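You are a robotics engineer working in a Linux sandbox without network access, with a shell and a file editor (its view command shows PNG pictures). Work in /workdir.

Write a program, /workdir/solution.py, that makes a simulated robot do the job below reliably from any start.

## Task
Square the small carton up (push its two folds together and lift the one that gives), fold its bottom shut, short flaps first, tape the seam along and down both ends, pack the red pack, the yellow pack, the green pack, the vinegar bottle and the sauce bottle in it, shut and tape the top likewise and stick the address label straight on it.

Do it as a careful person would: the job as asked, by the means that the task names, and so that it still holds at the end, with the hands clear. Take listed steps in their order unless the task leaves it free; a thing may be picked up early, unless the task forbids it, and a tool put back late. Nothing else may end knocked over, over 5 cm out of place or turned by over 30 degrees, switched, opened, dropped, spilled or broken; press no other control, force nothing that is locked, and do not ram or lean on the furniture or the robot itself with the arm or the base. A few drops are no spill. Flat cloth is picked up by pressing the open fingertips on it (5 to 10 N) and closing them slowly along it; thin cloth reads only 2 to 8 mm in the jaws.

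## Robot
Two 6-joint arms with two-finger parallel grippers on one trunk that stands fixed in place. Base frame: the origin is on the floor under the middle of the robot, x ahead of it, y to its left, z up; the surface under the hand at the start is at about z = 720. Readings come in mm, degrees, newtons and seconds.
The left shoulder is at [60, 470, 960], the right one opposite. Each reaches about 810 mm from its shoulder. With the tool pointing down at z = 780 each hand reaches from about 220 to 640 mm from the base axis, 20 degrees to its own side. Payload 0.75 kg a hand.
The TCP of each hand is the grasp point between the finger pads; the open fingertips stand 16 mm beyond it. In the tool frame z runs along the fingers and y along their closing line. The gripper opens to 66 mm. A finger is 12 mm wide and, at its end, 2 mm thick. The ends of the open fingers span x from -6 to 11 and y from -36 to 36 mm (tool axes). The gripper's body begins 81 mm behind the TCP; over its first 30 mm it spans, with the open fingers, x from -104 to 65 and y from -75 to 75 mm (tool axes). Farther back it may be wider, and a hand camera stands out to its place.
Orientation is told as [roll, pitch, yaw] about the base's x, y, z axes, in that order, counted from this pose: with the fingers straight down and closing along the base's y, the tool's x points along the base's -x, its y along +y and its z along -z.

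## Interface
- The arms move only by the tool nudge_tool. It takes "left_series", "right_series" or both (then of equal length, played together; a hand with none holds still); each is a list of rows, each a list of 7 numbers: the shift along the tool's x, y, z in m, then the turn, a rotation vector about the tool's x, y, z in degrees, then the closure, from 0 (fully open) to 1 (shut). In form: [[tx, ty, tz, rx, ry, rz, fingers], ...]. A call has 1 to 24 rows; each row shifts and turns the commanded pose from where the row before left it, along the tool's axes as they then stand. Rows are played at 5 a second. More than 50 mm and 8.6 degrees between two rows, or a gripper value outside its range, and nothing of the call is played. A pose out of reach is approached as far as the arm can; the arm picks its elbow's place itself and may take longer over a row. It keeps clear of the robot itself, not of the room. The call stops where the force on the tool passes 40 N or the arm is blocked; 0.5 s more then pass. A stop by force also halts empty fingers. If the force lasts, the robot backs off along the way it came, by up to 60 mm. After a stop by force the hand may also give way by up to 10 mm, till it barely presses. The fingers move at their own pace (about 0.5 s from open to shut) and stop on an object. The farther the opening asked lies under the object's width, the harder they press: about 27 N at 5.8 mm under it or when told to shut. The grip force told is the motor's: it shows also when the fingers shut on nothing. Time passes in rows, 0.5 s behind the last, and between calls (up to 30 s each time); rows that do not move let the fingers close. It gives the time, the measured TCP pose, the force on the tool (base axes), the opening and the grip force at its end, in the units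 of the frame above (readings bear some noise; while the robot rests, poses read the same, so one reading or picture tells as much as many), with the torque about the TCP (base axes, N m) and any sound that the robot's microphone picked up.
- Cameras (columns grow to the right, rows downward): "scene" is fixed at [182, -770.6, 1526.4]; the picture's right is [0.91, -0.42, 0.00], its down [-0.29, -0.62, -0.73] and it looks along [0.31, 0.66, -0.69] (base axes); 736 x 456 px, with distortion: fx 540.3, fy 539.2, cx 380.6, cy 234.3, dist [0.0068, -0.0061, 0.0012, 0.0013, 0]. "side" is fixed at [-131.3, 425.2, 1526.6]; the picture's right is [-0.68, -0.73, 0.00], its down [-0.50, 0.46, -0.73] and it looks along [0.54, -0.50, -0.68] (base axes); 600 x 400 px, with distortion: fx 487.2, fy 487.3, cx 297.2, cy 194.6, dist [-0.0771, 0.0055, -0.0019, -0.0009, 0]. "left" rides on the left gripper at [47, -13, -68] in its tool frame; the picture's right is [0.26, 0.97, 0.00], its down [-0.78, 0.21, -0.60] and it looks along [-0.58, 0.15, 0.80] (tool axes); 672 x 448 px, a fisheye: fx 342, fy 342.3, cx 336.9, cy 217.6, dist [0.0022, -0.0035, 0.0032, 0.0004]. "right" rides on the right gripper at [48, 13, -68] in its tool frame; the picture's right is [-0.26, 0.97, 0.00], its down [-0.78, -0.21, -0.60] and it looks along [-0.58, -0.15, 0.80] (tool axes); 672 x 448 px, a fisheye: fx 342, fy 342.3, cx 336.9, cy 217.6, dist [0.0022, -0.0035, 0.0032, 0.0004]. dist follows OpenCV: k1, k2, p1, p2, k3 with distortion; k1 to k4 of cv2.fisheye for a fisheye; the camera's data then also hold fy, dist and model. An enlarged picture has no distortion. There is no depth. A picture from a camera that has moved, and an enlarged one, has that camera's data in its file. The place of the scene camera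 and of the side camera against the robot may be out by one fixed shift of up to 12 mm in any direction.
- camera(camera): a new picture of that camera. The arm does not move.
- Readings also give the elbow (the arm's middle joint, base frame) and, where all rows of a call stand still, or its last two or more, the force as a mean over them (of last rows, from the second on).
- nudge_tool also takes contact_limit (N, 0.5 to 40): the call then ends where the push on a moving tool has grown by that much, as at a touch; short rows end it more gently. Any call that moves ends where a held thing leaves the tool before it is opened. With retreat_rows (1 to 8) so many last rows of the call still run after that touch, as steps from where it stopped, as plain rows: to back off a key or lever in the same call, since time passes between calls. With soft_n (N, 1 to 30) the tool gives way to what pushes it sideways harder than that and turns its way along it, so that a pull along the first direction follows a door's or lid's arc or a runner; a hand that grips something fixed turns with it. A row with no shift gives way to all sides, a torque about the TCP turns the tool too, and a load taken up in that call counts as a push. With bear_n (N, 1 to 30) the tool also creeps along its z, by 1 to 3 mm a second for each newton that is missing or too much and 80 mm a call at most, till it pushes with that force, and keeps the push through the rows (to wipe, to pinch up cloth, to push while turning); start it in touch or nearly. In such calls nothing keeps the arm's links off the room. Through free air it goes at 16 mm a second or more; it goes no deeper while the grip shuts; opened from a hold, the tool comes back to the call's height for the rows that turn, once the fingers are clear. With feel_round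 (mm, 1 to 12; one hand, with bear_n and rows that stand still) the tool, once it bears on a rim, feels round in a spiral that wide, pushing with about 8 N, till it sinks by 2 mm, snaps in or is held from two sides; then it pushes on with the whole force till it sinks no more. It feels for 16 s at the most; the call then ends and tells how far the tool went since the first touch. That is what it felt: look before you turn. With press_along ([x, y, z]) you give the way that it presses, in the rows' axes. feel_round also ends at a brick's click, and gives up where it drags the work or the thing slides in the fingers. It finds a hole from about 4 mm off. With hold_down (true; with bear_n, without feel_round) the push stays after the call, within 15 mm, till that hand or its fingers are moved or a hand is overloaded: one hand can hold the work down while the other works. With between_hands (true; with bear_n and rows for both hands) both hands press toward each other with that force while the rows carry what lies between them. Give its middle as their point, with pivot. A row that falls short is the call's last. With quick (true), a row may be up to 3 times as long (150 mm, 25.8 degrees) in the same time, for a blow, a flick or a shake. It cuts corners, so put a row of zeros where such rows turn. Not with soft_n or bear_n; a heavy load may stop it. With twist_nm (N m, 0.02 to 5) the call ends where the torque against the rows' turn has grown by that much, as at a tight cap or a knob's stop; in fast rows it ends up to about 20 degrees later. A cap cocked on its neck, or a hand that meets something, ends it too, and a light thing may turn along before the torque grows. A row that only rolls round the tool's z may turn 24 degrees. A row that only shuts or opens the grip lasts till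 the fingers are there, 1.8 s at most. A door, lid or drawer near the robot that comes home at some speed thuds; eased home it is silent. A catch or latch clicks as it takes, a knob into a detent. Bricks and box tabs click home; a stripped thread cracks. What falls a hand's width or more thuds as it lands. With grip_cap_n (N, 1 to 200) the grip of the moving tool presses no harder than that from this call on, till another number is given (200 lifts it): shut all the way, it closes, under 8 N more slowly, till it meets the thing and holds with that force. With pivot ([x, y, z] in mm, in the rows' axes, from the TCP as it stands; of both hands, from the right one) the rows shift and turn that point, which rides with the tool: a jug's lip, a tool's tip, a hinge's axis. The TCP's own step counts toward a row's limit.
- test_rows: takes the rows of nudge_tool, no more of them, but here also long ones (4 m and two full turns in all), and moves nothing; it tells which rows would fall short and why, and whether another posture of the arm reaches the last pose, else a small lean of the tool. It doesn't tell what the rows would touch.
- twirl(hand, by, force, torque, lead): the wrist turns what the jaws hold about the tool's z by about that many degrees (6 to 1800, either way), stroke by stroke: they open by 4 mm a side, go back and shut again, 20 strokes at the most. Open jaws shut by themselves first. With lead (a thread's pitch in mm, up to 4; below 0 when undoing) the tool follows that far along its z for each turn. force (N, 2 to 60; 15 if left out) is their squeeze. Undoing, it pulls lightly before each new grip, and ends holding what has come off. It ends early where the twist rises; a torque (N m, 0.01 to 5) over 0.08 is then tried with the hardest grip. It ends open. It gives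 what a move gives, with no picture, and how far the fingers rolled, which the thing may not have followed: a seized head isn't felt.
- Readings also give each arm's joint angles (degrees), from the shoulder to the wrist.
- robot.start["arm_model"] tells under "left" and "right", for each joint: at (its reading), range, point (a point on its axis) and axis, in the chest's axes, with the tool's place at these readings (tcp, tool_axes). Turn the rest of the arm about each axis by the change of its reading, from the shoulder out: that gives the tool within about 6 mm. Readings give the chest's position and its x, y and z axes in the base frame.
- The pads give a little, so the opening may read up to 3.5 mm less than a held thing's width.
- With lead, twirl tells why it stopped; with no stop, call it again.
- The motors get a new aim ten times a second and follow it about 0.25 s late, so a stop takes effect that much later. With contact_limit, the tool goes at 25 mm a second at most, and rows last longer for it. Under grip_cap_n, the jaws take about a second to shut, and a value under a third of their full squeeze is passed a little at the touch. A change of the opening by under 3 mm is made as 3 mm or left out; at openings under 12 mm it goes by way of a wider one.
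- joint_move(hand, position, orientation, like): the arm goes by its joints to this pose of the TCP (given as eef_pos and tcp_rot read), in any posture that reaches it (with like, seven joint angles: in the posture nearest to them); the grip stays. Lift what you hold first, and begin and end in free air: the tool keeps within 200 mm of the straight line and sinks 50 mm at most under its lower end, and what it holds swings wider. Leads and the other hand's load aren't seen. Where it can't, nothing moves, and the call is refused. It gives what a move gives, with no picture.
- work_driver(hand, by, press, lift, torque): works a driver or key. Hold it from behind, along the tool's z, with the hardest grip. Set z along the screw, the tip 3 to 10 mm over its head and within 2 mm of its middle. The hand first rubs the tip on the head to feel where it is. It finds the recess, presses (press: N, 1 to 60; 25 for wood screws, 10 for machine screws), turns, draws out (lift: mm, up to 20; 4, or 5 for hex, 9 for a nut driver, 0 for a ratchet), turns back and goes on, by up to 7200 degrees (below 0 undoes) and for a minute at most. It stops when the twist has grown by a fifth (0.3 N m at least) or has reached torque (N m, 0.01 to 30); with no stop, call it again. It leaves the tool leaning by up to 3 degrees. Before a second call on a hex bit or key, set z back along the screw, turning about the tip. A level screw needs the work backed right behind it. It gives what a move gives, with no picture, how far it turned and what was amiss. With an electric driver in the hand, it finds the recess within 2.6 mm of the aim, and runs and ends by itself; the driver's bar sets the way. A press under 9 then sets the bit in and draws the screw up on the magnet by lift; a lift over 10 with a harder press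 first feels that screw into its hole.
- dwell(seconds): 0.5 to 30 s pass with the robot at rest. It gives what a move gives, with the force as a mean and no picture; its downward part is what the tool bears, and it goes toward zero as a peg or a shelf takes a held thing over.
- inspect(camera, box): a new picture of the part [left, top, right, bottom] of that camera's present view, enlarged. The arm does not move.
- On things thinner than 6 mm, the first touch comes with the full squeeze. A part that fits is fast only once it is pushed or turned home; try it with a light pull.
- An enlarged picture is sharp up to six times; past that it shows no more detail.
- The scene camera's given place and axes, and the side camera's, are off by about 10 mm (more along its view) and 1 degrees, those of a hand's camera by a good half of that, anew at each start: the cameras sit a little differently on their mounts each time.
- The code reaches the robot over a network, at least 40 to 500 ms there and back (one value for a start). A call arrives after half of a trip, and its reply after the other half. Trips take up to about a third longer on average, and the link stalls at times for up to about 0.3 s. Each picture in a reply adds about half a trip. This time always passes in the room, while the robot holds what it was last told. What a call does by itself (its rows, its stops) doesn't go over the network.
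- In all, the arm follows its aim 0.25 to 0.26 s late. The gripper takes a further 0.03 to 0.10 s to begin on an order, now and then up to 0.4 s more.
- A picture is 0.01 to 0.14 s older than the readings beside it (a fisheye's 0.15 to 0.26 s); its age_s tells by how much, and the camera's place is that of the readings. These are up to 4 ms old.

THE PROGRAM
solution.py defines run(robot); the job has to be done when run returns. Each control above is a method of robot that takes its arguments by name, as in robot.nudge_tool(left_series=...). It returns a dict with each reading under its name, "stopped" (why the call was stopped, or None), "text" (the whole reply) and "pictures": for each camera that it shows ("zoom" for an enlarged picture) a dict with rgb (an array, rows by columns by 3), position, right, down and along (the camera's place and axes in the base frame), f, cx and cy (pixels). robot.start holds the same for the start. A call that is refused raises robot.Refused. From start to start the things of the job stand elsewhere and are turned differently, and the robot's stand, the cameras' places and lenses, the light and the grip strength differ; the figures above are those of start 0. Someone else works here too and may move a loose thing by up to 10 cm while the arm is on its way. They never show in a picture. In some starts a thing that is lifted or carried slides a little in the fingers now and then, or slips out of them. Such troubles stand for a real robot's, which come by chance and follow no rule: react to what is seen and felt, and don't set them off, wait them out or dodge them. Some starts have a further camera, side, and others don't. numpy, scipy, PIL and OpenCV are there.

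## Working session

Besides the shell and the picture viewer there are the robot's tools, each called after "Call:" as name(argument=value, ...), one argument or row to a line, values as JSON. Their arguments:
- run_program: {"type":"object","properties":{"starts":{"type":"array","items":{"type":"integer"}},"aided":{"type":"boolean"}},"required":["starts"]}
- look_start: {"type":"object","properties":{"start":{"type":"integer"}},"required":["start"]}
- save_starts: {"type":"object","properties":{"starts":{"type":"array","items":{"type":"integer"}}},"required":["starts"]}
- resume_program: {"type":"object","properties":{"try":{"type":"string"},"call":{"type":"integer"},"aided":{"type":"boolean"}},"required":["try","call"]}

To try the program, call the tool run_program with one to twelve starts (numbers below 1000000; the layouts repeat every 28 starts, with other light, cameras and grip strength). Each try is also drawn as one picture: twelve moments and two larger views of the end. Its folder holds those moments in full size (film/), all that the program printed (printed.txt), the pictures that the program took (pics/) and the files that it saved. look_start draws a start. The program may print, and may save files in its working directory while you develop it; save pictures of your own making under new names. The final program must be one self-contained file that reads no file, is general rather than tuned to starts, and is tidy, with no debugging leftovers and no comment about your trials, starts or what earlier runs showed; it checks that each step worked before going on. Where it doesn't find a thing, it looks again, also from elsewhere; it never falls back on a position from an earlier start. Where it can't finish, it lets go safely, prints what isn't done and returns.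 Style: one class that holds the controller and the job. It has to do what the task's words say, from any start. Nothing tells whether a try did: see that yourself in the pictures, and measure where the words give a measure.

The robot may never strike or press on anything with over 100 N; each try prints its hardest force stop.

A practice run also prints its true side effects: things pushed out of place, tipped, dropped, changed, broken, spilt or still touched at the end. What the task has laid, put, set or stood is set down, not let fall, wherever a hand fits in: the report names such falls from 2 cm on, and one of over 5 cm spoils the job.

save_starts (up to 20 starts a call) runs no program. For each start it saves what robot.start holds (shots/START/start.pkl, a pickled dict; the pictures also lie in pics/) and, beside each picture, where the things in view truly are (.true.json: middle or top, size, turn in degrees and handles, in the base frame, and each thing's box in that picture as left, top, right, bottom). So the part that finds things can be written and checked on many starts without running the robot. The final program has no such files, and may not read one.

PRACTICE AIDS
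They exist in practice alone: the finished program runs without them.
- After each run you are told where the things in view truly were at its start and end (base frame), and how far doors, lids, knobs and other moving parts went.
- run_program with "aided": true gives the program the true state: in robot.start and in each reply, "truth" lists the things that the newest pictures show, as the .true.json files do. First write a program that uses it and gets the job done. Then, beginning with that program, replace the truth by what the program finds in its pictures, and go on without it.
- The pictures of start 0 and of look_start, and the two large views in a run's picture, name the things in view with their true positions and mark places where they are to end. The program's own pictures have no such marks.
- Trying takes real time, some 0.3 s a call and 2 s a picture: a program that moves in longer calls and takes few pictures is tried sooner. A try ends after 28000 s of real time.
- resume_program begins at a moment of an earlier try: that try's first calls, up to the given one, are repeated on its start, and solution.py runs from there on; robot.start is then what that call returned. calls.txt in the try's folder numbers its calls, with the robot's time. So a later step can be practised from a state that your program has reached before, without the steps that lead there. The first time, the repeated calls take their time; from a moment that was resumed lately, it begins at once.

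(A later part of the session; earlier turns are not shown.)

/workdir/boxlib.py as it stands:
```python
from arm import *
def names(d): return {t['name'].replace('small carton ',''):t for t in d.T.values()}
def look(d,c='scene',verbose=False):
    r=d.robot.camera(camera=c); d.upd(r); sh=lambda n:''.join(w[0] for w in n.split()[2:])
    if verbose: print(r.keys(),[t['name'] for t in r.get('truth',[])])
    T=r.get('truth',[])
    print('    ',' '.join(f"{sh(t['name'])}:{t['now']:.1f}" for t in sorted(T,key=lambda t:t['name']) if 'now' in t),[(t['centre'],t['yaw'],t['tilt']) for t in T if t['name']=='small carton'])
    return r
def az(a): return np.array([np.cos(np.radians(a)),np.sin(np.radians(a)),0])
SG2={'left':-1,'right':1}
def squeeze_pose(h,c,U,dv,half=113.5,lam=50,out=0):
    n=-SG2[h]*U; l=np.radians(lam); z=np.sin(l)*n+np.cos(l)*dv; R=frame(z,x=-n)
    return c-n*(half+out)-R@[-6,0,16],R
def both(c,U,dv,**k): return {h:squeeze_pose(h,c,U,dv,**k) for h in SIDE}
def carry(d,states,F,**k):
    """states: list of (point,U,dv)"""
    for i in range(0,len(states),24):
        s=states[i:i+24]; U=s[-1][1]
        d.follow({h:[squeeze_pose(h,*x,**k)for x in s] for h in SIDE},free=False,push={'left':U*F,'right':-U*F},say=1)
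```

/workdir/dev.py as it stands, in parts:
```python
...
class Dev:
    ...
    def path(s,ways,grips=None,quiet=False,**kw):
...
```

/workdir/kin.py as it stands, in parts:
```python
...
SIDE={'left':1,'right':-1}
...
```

```bash
cd /workdir; cat plan.py gunlib.py solution.py
```

```text
from boxlib import *
import itertools
def solve(h,poses,branch):
    """joint path through the poses, starting on wrist branch +1/-1"""
    q=ik(h,*poses[0])
    if q is None: return None
    if branch<0:
        w=lambda x:(x+180)%360-180
        q=np.array([*q[:3],w(q[3]+180),-q[4],w(q[5]+180)])
    Q=[q]
    for p,R in poses[1:]:
        n=ik(h,p,R,q)
        if n is None: return None
        n[[3,5]]=q[[3,5]]+(n[[3,5]]-q[[3,5]]+180)%360-180
        q=n; Q.append(q)
    return np.array(Q)
def margin(Q):
    if Q is None: return -999
    m=np.minimum(Q-LO,HI-Q); m[:,2]=np.minimum(m[:,2],Q[:,2]-18)
    jump=np.abs(np.diff(Q,axis=0)).max() if len(Q)>1 else 0
    return min(m.min(),np.abs(Q[:,4]).min()+5,40-jump)
def boxpts(x,y,z,n=(2,2,2)): return np.array(list(itertools.product(*[np.linspace(*r,k) for r,k in zip((x,y,z),n)])))
BODY=np.vstack([boxpts((-22,22),(-77,77),(-102,-75),(2,5,2)),boxpts((-104,-58),(-23,23),(-140,-97)),boxpts((45,65),(-22,22),(-95,-68)),boxpts((-32,32),(-32,32),(-230,-110),(2,2,4))])
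def sdf(P,c,R,half):
    d=np.abs((P-c)@R)-half
    return np.linalg.norm(np.maximum(d,0),axis=-1)+np.minimum(d.max(-1),0)
def sq(h,c,U,dv,lam,half=113.5,out=0):
    n=-SG2[h]*U; l=np.radians(abs(lam)); z=np.sin(l)*n+np.cos(l)*dv; R=frame(z,x=-n*np.sign(lam))
    return c-n*(half+out)-R@[-6 if lam>0 else 11,0,16],R
def tilt(U,a): return -Z*np.cos(np.radians(a))+np.cross(Z,U)*np.sin(np.radians(a))
def dense(P,k=3): return [P[0]]+[(a[0]+(b[0]-a[0])*t,a[1]@rv(logR(a[1].T@b[1])*t)) for a,b in zip(P,P[1:]) for t in np.arange(1,k+1)/k]
def enter(d,h,poses):
    poses=dense(poses)
    Q=max((solve(h,poses,b) for b in(1,-1)),key=margin); print(h,'margin',margin(Q),Q[0],Q[-1])
    assert margin(Q)>0
    d.jmove(h,*poses[0],like=Q[0]); d.say([h])
def tumble(d,c,yaw0,c1,yaw1,zend,off=(0,25),F=7,ll=55,dl=20,lr=45,dr=(0,20)):
    U=az(yaw0); o=np.cross(Z,U)*off[0]+Z*off[1]; c=np.array(c,float); top=np.array([*c1,900.])
    def P(ctr,k,out=0):
        Uk=az(yaw0+(yaw1-yaw0)*k); Q=Rz((yaw1-yaw0)*k)@rv(U*-90*k); p=ctr+Q@o
        return {'left':sq('left',p,Uk,tilt(Uk,dl-90*k),ll,out=out),'right':sq('right',p,Uk,tilt(Uk,dr[0]+(dr[1]-dr[0])*k),lr,out=out)}
    end=np.array([*c1,zend])
    A=[P(c+Z*z,0,25) for z in np.linspace(140,0,7)]; B=[P(c,0,x) for x in (18,12,7,3,0)]
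    C=[P(c+(top-c)*k,0) for k in np.linspace(.1,1,10)]; D=[P(top,k) for k in np.linspace(0,1,25)[1:]]
    E=[P(top+(end-top)*k,1) for k in np.linspace(0,1,11)[1:]]; G=[P(end,1,x) for x in (5,12,22,35)]+[P(end+Z*z,1,35) for z in(20,45,70)]
    for h in SIDE: enter(d,h,[p[h] for p in A+B+C+D+E+G])
    def go(S,F,U,**k): d.follow({h:[p[h] for p in S] for h in SIDE},push={'left':U*F,'right':-U*F},say=1,**k)
    go(A,0,U,grips={'left':0,'right':1}); go(B,0,U,free=False); go(B[-1:]*4,F,U,free=False); look(d)
    go(C,F,U,free=False); go(D,F,az(yaw1),free=False); look(d); go(E,F,az(yaw1),free=False); go(E[-1:]*4,0,U,free=False); look(d)
    go(G,0,U,free=False); look(d)
def park(d,hands=SIDE):
    d.to(**{h:(np.array([330,300.*SIDE[h],1080]),None) for h in hands})
    for h in hands: d.jmove(h,np.array([300,300.*SIDE[h],1100]),R0,like=np.array([40,0,80,0,90,40.]))
def boxpose(d):
    N=names(d); a,b=np.array(N['left wall']['centre']),np.array(N['right wall']['centre']); U=unit((b-a)*[1,1,0]); return (a+b)/2,U,np.cross(Z,U)
def flap_path(hinge,n,R,angles,rho,tip=(2,0,16),gap=5):
    out=[]
    for th in angles:
        t=np.radians(th); r=np.interp(th,*rho); p=hinge+r*(np.sin(t)*n+np.cos(t)*Z)+gap*(np.sin(t)*Z-np.cos(t)*n)
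        out.append((p-R@np.array(tip,float),R))
    return out
def lean(n,a,side=0):
    """hand pointing down, leaning its tip toward n by a and toward Z x n by side; camera outward"""
    return frame(-Z+n*np.tan(np.radians(a))+np.cross(Z,n)*np.tan(np.radians(side)),x=-n)
def report(d,U,W,end='bottom',tag=''):
    d.upd(d.robot.camera(camera='side')); N=names(d); s=''
    for h in SIDE:
        p,R=d.pose(h); f=np.array(d.r[h+'_force']); e2=p-d.des[h][0]
        s+=f" {h[0]} e{np.array([e2@U,e2@W,e2[2]])} F{np.array([f@U,f@W,f[2]])}"
    print(tag,f"t{d.r['t']:.0f}",s,'| short',*[N[f'{h} {end} flap']['now'] for h in SIDE],'long',*[N[f'{h} {end} flap']['now'] for h in('front','back')],'shear',N['left wall']['now'],'at',boxpose(d)[0][:2],N['small carton']['yaw'],N['small carton']['tilt'])
FLIP={'left':False,'right':False}
def straddle(h,c,U,n,psi,g,al=25,u=78,w=50,z=-6):
    s=SG2[h]; zz=-s*U*np.cos(np.radians(al))-Z*np.sin(np.radians(al)); up=unit(Z-zz*zz[2])
    yo=-n*np.cos(np.radians(psi))+up*np.sin(np.radians(psi)); R=frame(zz,y=yo)
    if (R[:,0]@(up+n)>0)!=FLIP[h]: R=R@Rz(180)
    return c+s*U*u-n*(75-w)+Z*(68+z)-R@[-3 if FLIP[h] else 8,0,16]+yo*(g/2+1),R
def compliance(h,q):
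    J=jac(h,q)[:3]; return J@np.diag(1/KP)@J.T*1000
def fold(d,h,hinge,n,pose,th0,th1,rho,f0=0,fmax=14,step=9,radial=.4,rep=None,grip=None):
    """pose(th)->(R,tip); closed-loop arc"""
    f=f0; th=th0
    for i in range(30):
        th=min(th+step,th1); t=np.radians(th); R,tip=pose(th); nv=np.cos(t)*n-np.sin(t)*Z; rv_=np.sin(t)*n+np.cos(t)*Z
        p=hinge+rho*rv_-2*nv-R@tip
        f=max(f,np.interp(th,[0,12],[0,5]))
        d.to(**{h:(p,R)},n=2,free=False,push={h:f*(nv-radial*rv_)},grips=grip and {h:grip(th)})
        q,Q=d.pose(h); x=q+Q@tip+2*nv-hinge; thm=np.degrees(np.arctan2(x@n,x[2])); lag=(p-q)@nv
        if th>0: f=np.clip(f+.7*lag/(nv@compliance(h,d.q(h))@nv),0,fmax)
        print(f'   th {th:.0f} meas {thm:.0f} rho {np.hypot(x@n,x[2]):.0f} lag {lag:.1f} f {f:.1f}',end=' ')
        if rep: rep()
        if thm>th1-3 or d.r['stopped']: return f
        th=min(th,thm+3)
def movebox(d,c,yaw0,c1,yaw1,F=12,z=20,ll=50,dl=(10,10),lr=40,dr=(20,30)):
    c=np.array(c,float); end=np.array([*c1,c[2]-3])
    def P(ctr,k,out=0):
        Uk=az(yaw0+(yaw1-yaw0)*k); p=ctr+Z*z
        return {'left':sq('left',p,Uk,tilt(Uk,dl[0]+(dl[1]-dl[0])*k),ll,out=out),'right':sq('right',p,Uk,tilt(Uk,dr[0]+(dr[1]-dr[0])*k),lr,out=out)}
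    A=[P(c+Z*z,0,25) for z in np.linspace(140,0,7)]; B=[P(c,0,x) for x in (18,12,7,3,0)]
    C=[P(c+Z*z,0) for z in (5,10,15,20)]; D=[P(c+(end-c)*k+Z*20,k) for k in np.linspace(0,1,13)[1:]]
    E=[P(end+Z*z,1) for z in (15,10,5,0)]; G=[P(end,1,x) for x in (5,12,22,35)]+[P(end+Z*z,1,35) for z in(20,45,70,100)]
    for h in SIDE: enter(d,h,[p[h] for p in A+B+C+D+E+G])
    def go(S,F,U,**k): d.follow({h:[p[h] for p in S] for h in SIDE},push={'left':U*F,'right':-U*F},say=1,**k)
    U=az(yaw0); U1=az(yaw1)
    go(A,0,U,grips={'left':0,'right':0}); go(B,0,U,free=False); go(B[-1:]*4,F,U,free=False); look(d)
    go(C,F,U,free=False); go(D,F,U1,free=False); look(d); go(E,F,U1,free=False); go(E[-1:]*4,0,U,free=False); look(d)
    go(G,0,U,free=False); look(d)
def jline(h,qa,qb):
    S=[fk(h,qa+(qb-qa)*k) for k in np.linspace(0,1,41)]
    n=int(np.ceil(40*max(max(np.linalg.norm(a[0]-b[0])/36,np.linalg.norm(logR(a[1].T@b[1]))/6.5) for a,b in zip(S,S[1:]))))
    return [fk(h,qa+(qb-qa)*k) for k in np.linspace(0,1,max(n,1)+1)[1:]]
def glide(d,h,p,R,**k):
    qa=d.qd[h]; qb=ik(h,p,R,qa); d.follow({h:jline(h,qa,qb)},**k)
from plan import *
def gun(d):
    for t in d.r.get('truth',[]):
        if 'tape' in t['name'] or 'strip' in t['name']: print('    ',{k:v for k,v in t.items() if k not in('box','size')})
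def gun_in_tool(beta,flip=True):
    c,s=np.cos(np.radians(beta)),np.sin(np.radians(beta))
    return (Rz(180) if flip else np.eye(3))@np.column_stack([[-c,0,s],[0,1,0],[-s,0,-c]])
class GG: T=gun_in_tool(52); grip=np.array([-42,-14,-4.])
ROLLER=np.array([140.5,-49.5,0])
def gunpose(P,e,move):
    """tool pose for roller centre P, handle elevation e over the direction of travel `move` (level)"""
    m=unit(move); e=np.radians(e); a=-(m*np.cos(e)+Z*np.sin(e)); b=-m*np.sin(e)+Z*np.cos(e)
    G=np.column_stack([a,b,np.cross(a,b)]); return np.array(P,float)+G@(GG.grip-ROLLER),G@GG.T.T
def roller(d):
    p,R=d.pose('right'); return p+R@GG.T@(ROLLER-GG.grip)
def gunintool(d):
    g=d.T['red tape gun']; p,R=d.pose('right'); print('gun',g['centre'],g['yaw'],g['tilt'],'in tool',R.T@(np.array(g['centre'])-p),'expected',-GG.T@GG.grip,{k:v for k,v in g.items() if k not in('box','size','centre','yaw','tilt','name')})
def grab(d,beta=48):
    g=d.T['red tape gun']; G=Rz(g['yaw']); p=np.array(g['centre'],float)+G@GG.grip; R=G@gun_in_tool(beta).T
    enter(d,'right',[(p+Z*z,R) for z in (150,70,0)])
    d.to(right=(p+Z*50,R),grips={'right':0}); d.to(right=(p+Z*2,R),step=12,say=1)
    d.setgrip('right',1,5); d.say(['right'])
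    d.by(right=Z*30,step=8,say=1,free=False,push={'right':Z*3.7}); d.cam('right'); gunintool(d)
    d.by(right=Z*170,step=20,say=1,free=False); d.cam('right'); d.cam('scene'); gunintool(d)
def holdpose(c,U,th,g=None,u=-30,al=42,rho=54):
    W=np.cross(Z,U); t=np.radians(th); R=frame(-Z+U*np.tan(np.radians(al)),x=-U)
    return c+U*u+Z*(68+rho*np.cos(t)+2)-R@[-6 if al<0 else 11,0,16],R
def holdgrip(th,rho=54): return max(0,1-2*(75-rho*np.sin(np.radians(th)))/66)
def hold(d,c,U):
    enter(d,'left',[holdpose(c+Z*z,U,50) for z in (60,30,0)]+[holdpose(c,U,90)])
    d.to(left=holdpose(c+Z*12,U,50),grips={'left':0})
    for th,f in ((55,4),(65,9),(75,12),(85,14),(90,18)):
        d.to(left=holdpose(c,U,th),n=3,free=False,grips={'left':holdgrip(th)},push={'left':-Z*f})
    report(d,U,np.cross(Z,U))
def gsay(d,c,U,tag=''):
    W=np.cross(Z,U); B=np.array([U,W,Z]); N=names(d)
    print(tag,f"t{d.r['t']:.0f} roller",B@(roller(d)-c),'F',B@np.array(d.r['right_force']),'w',d.r['right_width'],'gunerr',B@(np.array(N['red tape gun']['centre'])-d.pose('right')[0]+d.pose('right')[1]@GG.T@GG.grip),getattr(d,'heard',''))
    d.heard=''
def sidehold(c,U,z=0,u=-10,w=54):
    W=np.cross(Z,U); n=Rz(-58)@U; R=frame(-Z+n,x=-n)
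    return c+U*u+W*w+Z*(70+z)-R@[11,0,16],R
class Roll:
    def __init__(s,d,c,U):
        s.d,s.c,s.U=d,c,U; s.W=np.cross(Z,U); s.off=np.array([0,-8.,0]); s.B=np.column_stack([U,s.W,Z])
    def G(s,u,z,e): return gunpose(s.c+s.B@(np.array([u,0,70+z])+s.off),e,-s.U)
    def go(s,u,z,e,n=None,F=0,gain=.7,tag='',zoom=False,step=8,rows=2):
        d=s.d; N=np.zeros(3) if n is None else s.B@unit([n[0],0,n[1]])
        p,R=s.G(u,z,e); P=p+R@GG.T@(ROLLER-GG.grip); com=p+R@GG.T@(np.array([25,-5,0])-GG.grip)
        d.moment={'right':(np.cross(P-p,N*F)+np.cross(com-p,Z*3.7))/1000}
        d.to(right=(p,R),free=False,step=step,n=rows,push={'right':N*F+Z*3.7})
        err=s.B.T@(roller(d)-P)
        if F: s.off+=gain*s.B.T@N*(N@(roller(d)-P))
        d.cam('side'); gsay(d,s.c,s.U,f'{tag} ({u:.0f},{z:.0f},{e:.0f}) rerr{err} off{s.off}')
        if zoom: d.zoomat('side',s.c+Z*60,90)
import sys,os; sys.path.insert(0,'/workdir')
from gunlib import *
def run(robot):
    tolog(); d=Bot(robot,pickle.load(open('/workdir/st054.pkl','rb'))[0]); look(d); look(d,'side')
    c,U,W=boxpose(d); print(c,U); m=-U; top=c+Z*70
    hold(d,c,U)
    for k in('scene','side'): CAMS[k]=robot.camera(camera=k)['pictures'][k]
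    r=Roll(d,c,U)
    glide(d,'right',*r.G(230,70,82),free=False); r.go(170,0,82,step=30); r.go(160,-50,82,step=30); r.go(140,-50,82)
    for f in (3,6,6): r.go(122,-50,82,(-1,0),f)
    for z in (-25,0): r.go(122,z,82,(-1,0),6,gain=.3)
    r.go(122,20,82,(-1,0),5,gain=0); r.off[0]=-6; r.go(95,20,82,zoom=1)
    for u in (95,95,75,55): r.go(u,13,82,(0,-1),8,gain=.5)
    d.by(left=Z*25,free=False,push={'left':Z*0},step=10)
    d.to(left=sidehold(c,U,25,u=10),free=False); d.to(left=sidehold(c,U,u=10),free=False,step=8,push={'left':-Z*15})
    r.go(20,13,76,(0,-1),8,zoom=1)
    pickle.dump((d.state(),r.off,c,U),open('/workdir/st060.pkl','wb')); print('SAVED')
    for u,e in ((-10,68),(-40,58),(-70,48),(-95,40)): r.go(u,13,e,(0,-1),8,zoom=u==-95)
    r.off[0]=0
    r.go(-115,13,35,(0,-1),7,gain=0); r.go(-135,10,32,(0,-1),4,gain=0); r.go(-137,-15,30,zoom=1)
    for f in (3,6,6): r.go(-125,-15,30,(1,0),f,gain=.5)
    for z in (-30,-50): r.go(-125,z,30,(1,0),6,gain=.3,zoom=z==-50)
    for u in (-135,-150,-170,-200): r.go(u,-50,30,tag='off')
    d.by(left=Z*10,free=False,push={'left':Z*0},n=3); d.by(left=Z*50); park(d,['left']); r.go(-200,100,50,step=30); r.go(0,200,80,step=30)
    d.jmove('left',*lookpose('left',c-U*280+W*60+Z*150,c-U*110+Z*40)); d.cam('left')
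```

```bash
cd /workdir; cat runs/012_start13/solution.py; ls runs/012_start13 runs/012_start13/pics | head -60; cat tools/layout.py tools/last.sh tools/log.sh tools/ortho.py; ls shots/13 shots/13/pics
```

```text
import sys,os; sys.path.insert(0,'/workdir')
from arm import *
def run(robot):
    tolog(); d=Bot(robot); d.gain=0; rng=np.random.default_rng(int(robot.start['left_eef_pos'][0]*10)); d.home()
    c=d.T['small carton']; C=np.array(c['centre'],float); a=np.radians(c['yaw']); u=np.array([np.cos(a),np.sin(a),0]); C=C+75*u
    shots=[]
    for i in range(48):
        tg={}; h='left' if i<24 else 'right'; s=SIDE[h]
        if i%24==0: d.to(**{('right' if i<24 else 'left'):([300,-s*480,1080],R0)})
        while True:
            # camera looks at the carton from a random direction
            v=unit([rng.uniform(-.7,.5),s*rng.uniform(0,1.2),1]); cp=C+v*rng.uniform(300,420)
            ca=np.array([-.58,.15*s,.8]); Rt=frame(-v,x=rv(v*rng.uniform(-100,100))@[-1,0,0.]); 
            Rc=frame(ca,x=np.array([1.,0,0])); R=Rt@Rc.T@Ry(-rng.uniform(0,15)); p=cp-R@[47,-13*s,-68]
            q=ik(h,p,R)
            if q is not None and (q>LO+8).all() and (q<HI-8).all() and q[4]>20 and abs(q[3])<120 and abs(q[5])<150 and p[2]>900 and p[0]>250 and p[0]<580 and (p-R[:,2]*200)[2]>1000: break
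        qa=d.q(h); n=int(np.ceil(np.abs(q-qa).max()/3)); 
        try: d.jmove(h,p+rng.normal(size=3)*8,rv(rng.normal(size=3)*2)@R)
        except Exception as e: print(e); continue
        d.to(**{h:(p,R)},step=8)
        pic=d.cam(h)['pictures'][h]; shots.append((h,d.q(h),d.pose(h),d.sgn[h],pic))
    pickle.dump((d.log,shots,d.T),open('data.pkl','wb'))
runs/012_start13:
calls.txt
data.pkl
film
film.png
log.txt
pics
printed.txt
solution.py

runs/012_start13/pics:
000_left.json
000_left.png
000_right.json
000_right.png
000_scene.json
000_scene.png
000_side.json
000_side.png
007_left.json
007_left.png
011_left.json
011_left.png
014_left.json
014_left.png
018_left.json
018_left.png
021_left.json
021_left.png
025_left.json
025_left.png
028_left.json
028_left.png
032_left.json
032_left.png
035_left.json
035_left.png
039_left.json
039_left.png
042_left.json
042_left.png
046_left.json
046_left.png
049_left.json
049_left.png
053_left.json
053_left.png
056_left.json
056_left.png
060_left.json
060_left.png
063_left.json
063_left.png
067_left.json
067_left.png
070_left.json
070_left.png
074_left.json
074_left.png
078_left.json
import json,glob,numpy as np
def truth(s):
    T={}
    for f in sorted(glob.glob(f'/workdir/shots/{s}/pics/*.true.json')):
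        for k,v in json.load(open(f)).items():
            if isinstance(v,list):
                for t in v: T[t['name']]=t
    return T
def corners(t):
    a=np.radians(t['yaw']); u=np.array([np.cos(a),np.sin(a)]); w=np.array([-u[1],u[0]]); c=np.array(t['centre'][:2]); s=t['size']
    return np.array([c+u*s[0]/2*i+w*s[1]/2*j for i,j in((1,1),(1,-1),(-1,-1),(-1,1))])
#!/bin/bash
# montage of the pictures of the last run: last.sh cols scale [pattern] [run]
cd /workdir; R=${4:-$(ls -d runs/* | sort -V | tail -1)}
python3 tools/montage.py view/m.png $1 $2 $(ls $R/pics/*.png | grep -v '/000_' | grep -E "${3:-.}")
#!/bin/bash
cd /workdir; R=$(ls -d runs/* | sort -V | tail -1); cat $R/log.txt | cut -c1-${1:-220}
import sys,json,cv2,numpy as np
sys.path.insert(0,'/workdir')
from dev import *
def loadpic(f):
    c=json.load(open(f[:-4]+'.json')); c['rgb']=cv2.imread(f)[...,::-1].copy(); return c
def ortho(c,O,a,b,ra,rb,s=3,grid=20):
    """picture of the plane O+i*a+j*b; i to the right, j up"""
    i=np.arange(ra[0],ra[1],1/s); j=np.arange(rb[1],rb[0],-1/s); I,J=np.meshgrid(i,j)
    uv=project(c,np.array(O,float)+I.reshape(-1,1)*a+J.reshape(-1,1)*b).reshape(*I.shape,2).astype(np.float32)
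    im=cv2.remap(c['rgb'],uv[...,0],uv[...,1],cv2.INTER_CUBIC)[...,::-1].copy()
    if grid:
        for x in range(int(np.ceil(ra[0]/grid))*grid,int(ra[1]),grid):
            for y in range(int(np.ceil(rb[0]/grid))*grid,int(rb[1]),grid):
                cv2.circle(im,(int((x-ra[0])*s),int((rb[1]-y)*s)),3 if x==0 or y==0 else 1,(255,255,0),-1)
            cv2.putText(im,str(x),(int((x-ra[0])*s)-10,10),0,.35,(255,255,255),1)
        for y in range(int(np.ceil(rb[0]/grid))*grid,int(rb[1]),grid): cv2.putText(im,str(y),(0,int((rb[1]-y)*s)+4),0,.35,(255,255,255),1)
    return im
shots/13:
pics
start.pkl

shots/13/pics:
000_left.json
000_left.png
000_left.true.json
000_right.json
000_right.png
000_right.true.json
000_scene.json
000_scene.png
000_scene.true.json
000_side.json
000_side.png
000_side.true.json
```

```bash
cd /workdir; python -c "
import pickle,json
s=pickle.load(open('shots/13/start.pkl','rb'))
print(s.keys())
print(json.dumps(s['arm_model'])[:2500])
for k,v in s['pictures'].items(): print(k,{a:b for a,b in v.items() if a!='rgb'})
"; cat shots/13/pics/000_scene.true.json | python -c "
import json,sys
d=json.load(sys.stdin)
for t in (d if isinstance(d,list) else d.get('things',d)): print(t)
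"
```

```text
dict_keys(['stopped', 'text', 't', 'left_eef_pos', 'left_tcp_rot', 'left_force', 'left_moment', 'left_width', 'left_gripper_force', 'left_joint angles', 'left_elbow', 'right_eef_pos', 'right_tcp_rot', 'right_force', 'right_moment', 'right_width', 'right_gripper_force', 'right_joint angles', 'right_elbow', 'chest position', 'chest axes', 'pictures', 'arm_model'])
{"left": {"at": [29.44, -13.34, 0.0, 111.18, -0.01, 82.97, 29.32], "range": [[-175.0, 175.0], [-104.0, 70.0], [0.0, 0.0], [2.0, 178.0], [-175.0, 175.0], [-105.0, 126.0], [-175.0, 175.0]], "point": [[60.0, 470.0, -48.1], [60.0, 470.0, 0.0], [60.0, 470.0, 0.0], [50.2, 475.6, 305.6], [222.7, 378.2, 278.4], [309.0, 329.5, 264.7], [307.7, 330.2, 160.0]], "axis": [[0.0, 0.0, -1.0], [0.4916, 0.8708, 0.0], [0.0, 0.0, 0.0], [0.4916, 0.8708, 0.0], [-0.8627, 0.487, 0.1363], [0.4916, 0.8708, 0.0002], [0.0121, -0.007, 0.9999]], "slides": [false, false, false, false, false, false, false], "tcp": [306.6, 330.9, 65.0], "tool_axes": [[-0.9999, 0.0013, 0.0113], [0.0014, 1.0, 0.007], [-0.0113, 0.007, -0.9999]]}, "right": {"at": [64.36, 38.46, 0.0, 45.7, 0.13, 96.91, 64.09], "range": [[-175.0, 175.0], [-104.0, 70.0], [0.0, 0.0], [2.0, 178.0], [-175.0, 175.0], [-105.0, 126.0], [-175.0, 175.0]], "point": [[60.0, -470.0, -48.0], [60.0, -470.0, 0.0], [60.0, -470.0, 0.0], [160.9, -259.7, 197.9], [247.0, -80.4, 218.2], [290.0, 9.3, 228.4], [289.0, 7.7, 123.7]], "axis": [[0.0, 0.0, 1.0], [-0.9015, 0.4327, 0.0], [0.0, 0.0, 0.0], [-0.9015, 0.4327, 0.0], [0.4304, 0.8969, 0.1018], [-0.9016, 0.4325, 0.0022], [-0.0101, -0.0159, -0.9998]], "slides": [false, false, false, false, false, false, false], "tcp": [288.1, 6.1, 28.7], "tool_axes": [[-0.9999, -0.0041, 0.0093], [-0.0043, 0.9999, -0.0158], [-0.0093, -0.0159, -0.9998]]}}
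scene {'position': array([1006.2,  299.1, 1573.9]), 'right': array([-0.438,  0.899,  0.   ]), 'down': array([ 0.6225,  0.3033, -0.7215]), 'along': array([-0.6486, -0.316 , -0.6924]), 'f': 582.6, 'cx': 380.6, 'cy': 234.3, 'fy': 581.4, 'dist': array([ 0.0068, -0.0061,  0.0012,  0.0013,  0.    ]), 'model': 'radial', 'age_s': 0.107}
right {'position': array([ 242.1,   19.3, 1058.5]), 'right': array([ 0.2535,  0.9672, -0.0186]), 'down': array([ 0.7816, -0.1935,  0.5931]), 'along': array([ 0.57  , -0.1649, -0.8049]), 'f': 342.0, 'cx': 336.9, 'cy': 217.6, 'fy': 342.3, 'dist': array([ 0.0022, -0.0035,  0.0032,  0.0004]), 'model': 'fisheye', 'age_s': 0.257}
left {'position': array([ 260.4,  318.4, 1093.8]), 'right': array([-0.253 ,  0.9675,  0.0085]), 'down': array([0.7829, 0.1995, 0.5893]), 'along': array([ 0.5684,  0.1557, -0.8078]), 'f': 342.0, 'cx': 336.9, 'cy': 217.6, 'fy': 342.3, 'dist': array([ 0.0022, -0.0035,  0.0032,  0.0004]), 'model': 'fisheye', 'age_s': 0.205}
side {'position': array([ 250.1, -857.4, 1317.2]), 'right': array([ 0.9624, -0.2716,  0.    ]), 'down': array([-0.1297, -0.4596, -0.8786]), 'along': array([ 0.2386,  0.8455, -0.4776]), 'f': 498.7, 'cx': 297.2, 'cy': 194.6, 'fy': 498.8, 'dist': array([-0.0771,  0.0055, -0.0019, -0.0009,  0.    ]), 'model': 'radial', 'age_s': 0.118}
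{'name': 'small carton', 'centre': [396.0, 50.0, 722.0], 'size': [220.0, 136.0, 4.0], 'yaw': -91.0, 'tilt': 0, 'foot_top_z': [720.0, 723.0], 'box': [362, 318, 473, 378]}
{'name': 'red pack', 'centre': [400.0, 326.0, 782.0], 'size': [72.0, 35.0, 112.0], 'yaw': 91.0, 'tilt': 0, 'foot_top_z': [726.0, 838.0], 'box': [534, 334, 593, 395]}
{'name': 'small carton inside', 'top': [334.0, 52.0, 798.0], 'size': [208.0, 138.0], 'yaw': -91.0}
{'name': 'yellow pack', 'centre': [325.0, 320.0, 782.0], 'size': [72.0, 35.0, 112.0], 'yaw': 94.0, 'tilt': 0, 'foot_top_z': [726.0, 838.0], 'box': [542, 299, 599, 345]}
{'name': 'green pack', 'centre': [250.0, 314.0, 782.0], 'size': [72.0, 35.0, 112.0], 'yaw': 97.0, 'tilt': 0, 'foot_top_z': [726.0, 838.0], 'box': [549, 269, 604, 312]}
{'name': 'vinegar bottle', 'centre': [363.0, 418.0, 772.0], 'size': [34.0, 34.0, 92.0], 'yaw': 94.0, 'tilt': 0, 'foot_top_z': [726.0, 818.0], 'box': [605, 349, 639, 395]}
{'name': 'sauce bottle', 'centre': [273.0, 411.0, 772.0], 'size': [34.0, 34.0, 92.0], 'yaw': 94.0, 'tilt': 0, 'foot_top_z': [726.0, 818.0], 'box': [610, 307, 643, 352]}
{'name': 'address label', 'centre': [442.0, -327.0, 795.0], 'size': [76.0, 114.0, 0.0], 'yaw': -86.0, 'tilt': 0, 'foot_top_z': [794.0, 796.0], 'box': [175, 224, 243, 274]}
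{'name': 'small carton front bottom flap', 'centre': [289.0, 53.0, 722.0], 'handles': [[260.0, 89.0, 722.0]], 'moves': 'turns', 'axis': [0.02, 1.0, 0.0], 'pivot': [327.0, 52.0, 722.0], 'now': 0.0, 'shut_open': [90.0, 0.0], 'box': [398, 264, 485, 318]}
{'name': 'small carton left bottom flap', 'centre': [294.0, 88.0, 728.0], 'handles': [[264.0, 64.0, 729.0]], 'moves': 'turns', 'axis': [-0.02, -1.0, 0.03], 'pivot': [332.0, 87.0, 728.0], 'now': 0.0, 'shut_open': [90.0, 0.0], 'box': [400, 263, 485, 318]}
{'name': 'small carton back bottom flap', 'centre': [286.0, -97.0, 731.0], 'handles': [[255.0, -132.0, 731.0]], 'moves': 'turns', 'axis': [-0.02, -1.0, 0.0], 'pivot': [324.0, -98.0, 731.0], 'now': 0.0, 'shut_open': [90.0, 0.0], 'box': [302, 228, 414, 287]}
{'name': 'small carton left wall', 'centre': [396.0, 85.0, 728.0], 'moves': 'turns', 'axis': [-1.0, 0.02, 0.0], 'pivot': [395.0, 10.0, 729.0], 'now': 2.0, 'shut_open': [90.0, 0.0], 'box': [366, 289, 473, 375]}
{'name': 'small carton back wall', 'centre': [392.0, -100.0, 731.0], 'moves': 'turns', 'axis': [-1.0, 0.02, 0.0], 'pivot': [390.0, -210.0, 729.0], 'now': 178.0, 'shut_open': [90.0, 0.0], 'box': [261, 250, 399, 341]}
{'name': 'small carton right bottom flap', 'centre': [289.0, -132.0, 724.0], 'handles': [[260.0, -108.0, 724.0]], 'moves': 'turns', 'axis': [0.02, 1.0, -0.03], 'pivot': [327.0, -133.0, 724.0], 'now': -0.0, 'shut_open': [90.0, 0.0]}
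{'name': 'sampler tray', 'centre': [322.0, 360.0, 727.0], 'size': [200.0, 250.0, 15.0], 'yaw': 94.0, 'tilt': 0, 'foot_top_z': [720.0, 735.0], 'box': [513, 287, 651, 437]}
{'name': 'small carton right wall', 'centre': [391.0, -135.0, 724.0], 'moves': 'turns', 'axis': [-1.0, 0.02, 0.0], 'pivot': [393.0, -60.0, 723.0], 'now': 2.0, 'shut_open': [90.0, 0.0]}
```

```bash
cd /workdir; python3 tools/montage.py view/m.png 4 0.6 $(ls runs/012_start13/pics/*.png | grep -v '/000_' | awk 'NR%4==1'); cat tools/montage.py; ls runs/012_start2/pics/*.png | wc -l
```

```text
import sys
from PIL import Image, ImageDraw
def montage(files, out, cols=2, scale=1.0, labels=None):
    ims=[Image.open(f).convert('RGB') if isinstance(f,str) else Image.fromarray(f) for f in files]
    ims=[i.resize((int(i.width*scale),int(i.height*scale)),Image.LANCZOS) for i in ims]
    w=max(i.width for i in ims);h=max(i.height for i in ims)
    rows=(len(ims)+cols-1)//cols
    M=Image.new('RGB',(w*cols,h*rows))
    for k,i in enumerate(ims):
        d=ImageDraw.Draw(i)
        t=labels[k] if labels else (files[k][-40:] if isinstance(files[k],str) else str(k))
        d.rectangle([0,0,6*len(t)+4,12],fill=(0,0,0)); d.text((2,0),t,fill=(255,255,0))
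        M.paste(i,((k%cols)*w,(k//cols)*h))
    M.save(out)
if __name__=='__main__':
    montage(sys.argv[4:],sys.argv[1],int(sys.argv[2]),float(sys.argv[3]))
52
```

View /workdir/view/m.png

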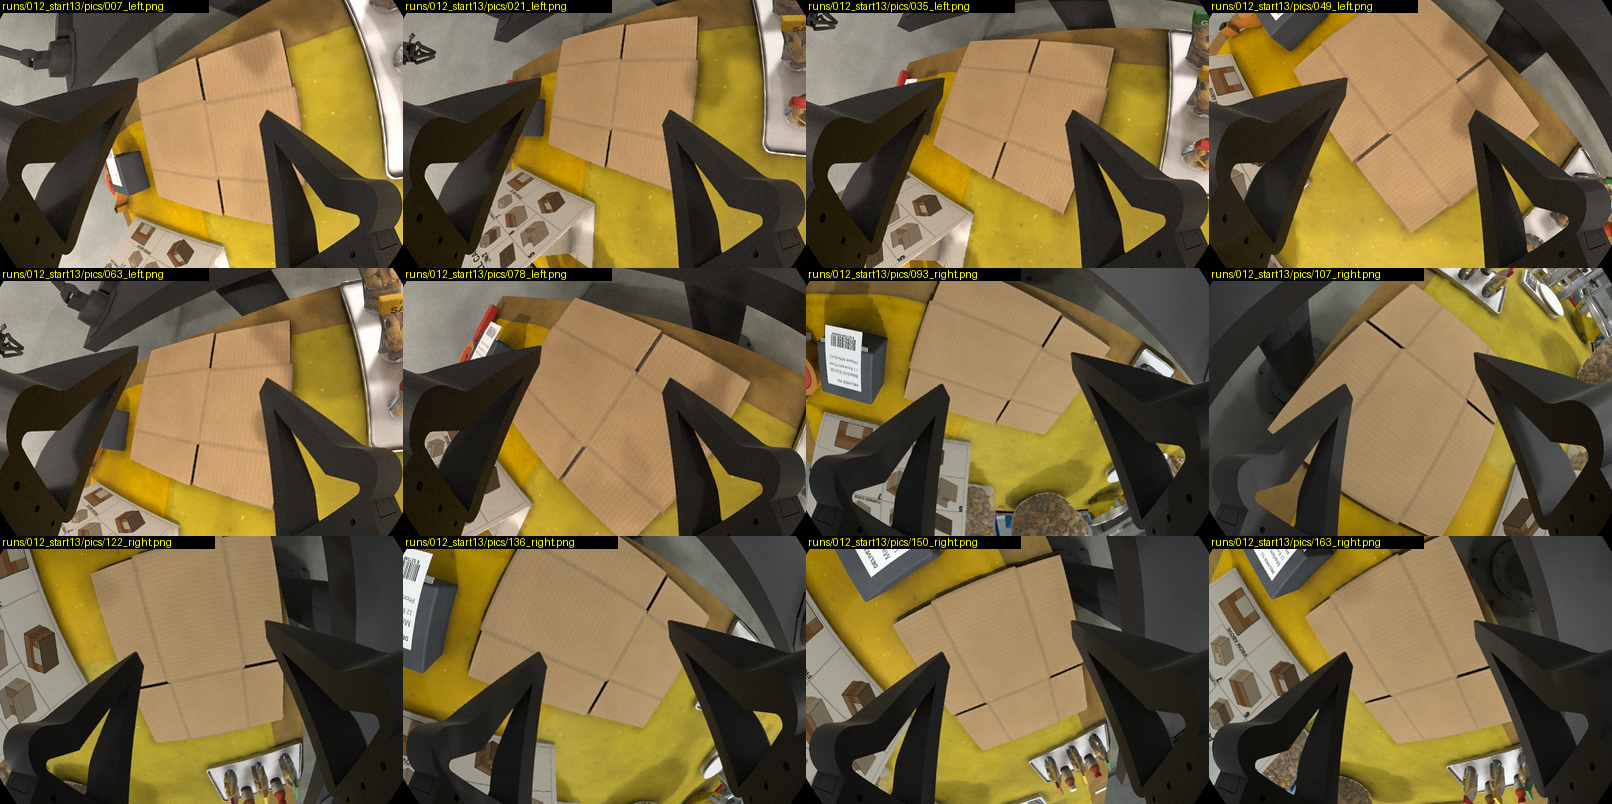

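```bash
mkdir -p /workdir/cal; cd /workdir; cat > cal/ba.py <<'E'
import sys,pickle,cv2; sys.path.insert(0,'/workdir')
from kin import *
from scipy.optimize import least_squares
from scipy.sparse import lil_matrix
run=sys.argv[1]
log,shots,T=pickle.load(open(f'runs/{run}/data.pkl','rb'))
def rays(cam,uv):
    x=(uv[:,0]-cam['cx'])/cam['f']; y=(uv[:,1]-cam['cy'])/cam['fy']; td=np.hypot(x,y); th=td.copy(); k=cam['dist']
    for i in range(6): th=td/(1+k[0]*th**2+k[1]*th**4+k[2]*th**6+k[3]*th**8)
    return np.column_stack([x/td*np.sin(th),y/td*np.sin(th),np.cos(th)])
mask={}
for h in SIDE:
    S=np.array([s[4]['rgb'].max(2) for s in shots if s[0]==h]); m=(np.percentile(S,75,axis=0)>95).astype(np.uint8)
    mask[h]=cv2.erode(m,np.ones((9,9),np.uint8))
sift=cv2.SIFT_create(3000,contrastThreshold=.01)
F=[]
for h,q,pose,sg,cam in shots:
    g=cv2.cvtColor(cam['rgb'],cv2.COLOR_RGB2GRAY); k,de=sift.detectAndCompute(g,mask[h]); uv=np.array([p.pt for p in k])-.25
    de=np.sqrt(de/de.sum(1,keepdims=True))
    F.append((uv,de.astype(np.float32),rays(cam,uv),np.array([cam['right'],cam['down'],cam['along']]).T,np.array(cam['position'])))
print([len(f[0]) for f in F])
par={}
def find(a):
    while par.setdefault(a,a)!=a: par[a]=par[par[a]]; a=par[a]
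    return a
bf=cv2.BFMatcher(); cnt=0
for i in range(len(F)):
    for j in range(i):
        m=[a for a,b in bf.knnMatch(F[i][1],F[j][1],k=2) if a.distance<.72*b.distance]
        if len(m)<12: continue
        a=np.array([x.queryIdx for x in m]); b=np.array([x.trainIdx for x in m])
        da=F[i][2][a]@F[i][3].T; db=F[j][2][b]@F[j][3].T
        pa=F[i][4]+da*((730-F[i][4][2])/da[:,2])[:,None]; pb=F[j][4]+db*((730-F[j][4][2])/db[:,2])[:,None]
        n=np.cross(F[i][4]-F[j][4],da); n/=np.linalg.norm(n,axis=1)[:,None]; ok=(np.abs((n*db).sum(1))<.2)&(F[i][2][a,2]>.4)&(F[j][2][b,2]>.4)
        a,b=a[ok],b[ok]
        if len(a)<12: continue
        E,inl=cv2.findEssentialMat(F[i][2][a,:2]/F[i][2][a,2:],F[j][2][b,:2]/F[j][2][b,2:],np.eye(3),cv2.RANSAC,.999,.003)
        if inl is None or inl.sum()<12: continue
        for x,y in zip(a[inl[:,0]>0],b[inl[:,0]>0]): par[find((i,x))]=find((j,y)); cnt+=1
tr={}
for a in list(par): tr.setdefault(find(a),[]).append(a)
tr=[t for t in tr.values() if len({i for i,_ in t})==len(t) and len(t)>=3]
print(cnt,len(tr),np.bincount([i for t in tr for i,_ in t]))
pickle.dump((F,tr),open(f'cal/{run}_tr.pkl','wb'))
E
time python cal/ba.py 012_start13; time python cal/ba.py 012_start2
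```

```text
[1558, 1500, 1769, 1637, 1593, 1760, 1437, 1440, 1652, 1578, 1662, 1482, 1614, 1539, 1610, 1502, 1721, 1478, 1608, 1337, 1363, 1618, 2078, 1656, 1457, 1162, 1001, 903, 1064, 995, 1185, 945, 954, 1092, 1586, 837, 812, 1359, 901, 1377, 1065, 883, 1121, 1381, 1352, 1310, 1190, 1266]
14601 1171 [104 101 127  67 113  93 141  60  88  94 138  72  55 100  59  96  92 133 112  68  53  81 156  81 169 146 134  46 128 144  87 118 121 148 238  69 100 215  83
 188 175 130 118 177 184 218 138 123]
[1695, 1204, 987, 1024, 807, 892, 893, 1016, 1447, 743, 764, 904, 898, 783, 950, 1631, 1314, 1161, 1744, 681, 1712, 1238, 893, 887, 1467, 1583, 1759, 1566, 1617, 1234, 1317, 997, 1626, 1555, 1336, 1637, 1607, 1604, 1454, 1569, 1757, 1760, 1298, 1301, 1582, 1712, 1521, 1447]
22021 1509 [398 123 145 179 134 168 131 106 331  59  81 131 184  74  80 377 246 170 177  60 391 172 140 134 134 168 155 156 155  51  97  26 132 122 148 119 174 152  86
 130 131 108  57  97 183 145 142 133]
real	0m52.570s
user	1m25.535s
sys	0m1.091s

real	0m50.336s
user	1m21.525s
sys	0m0.797s
```

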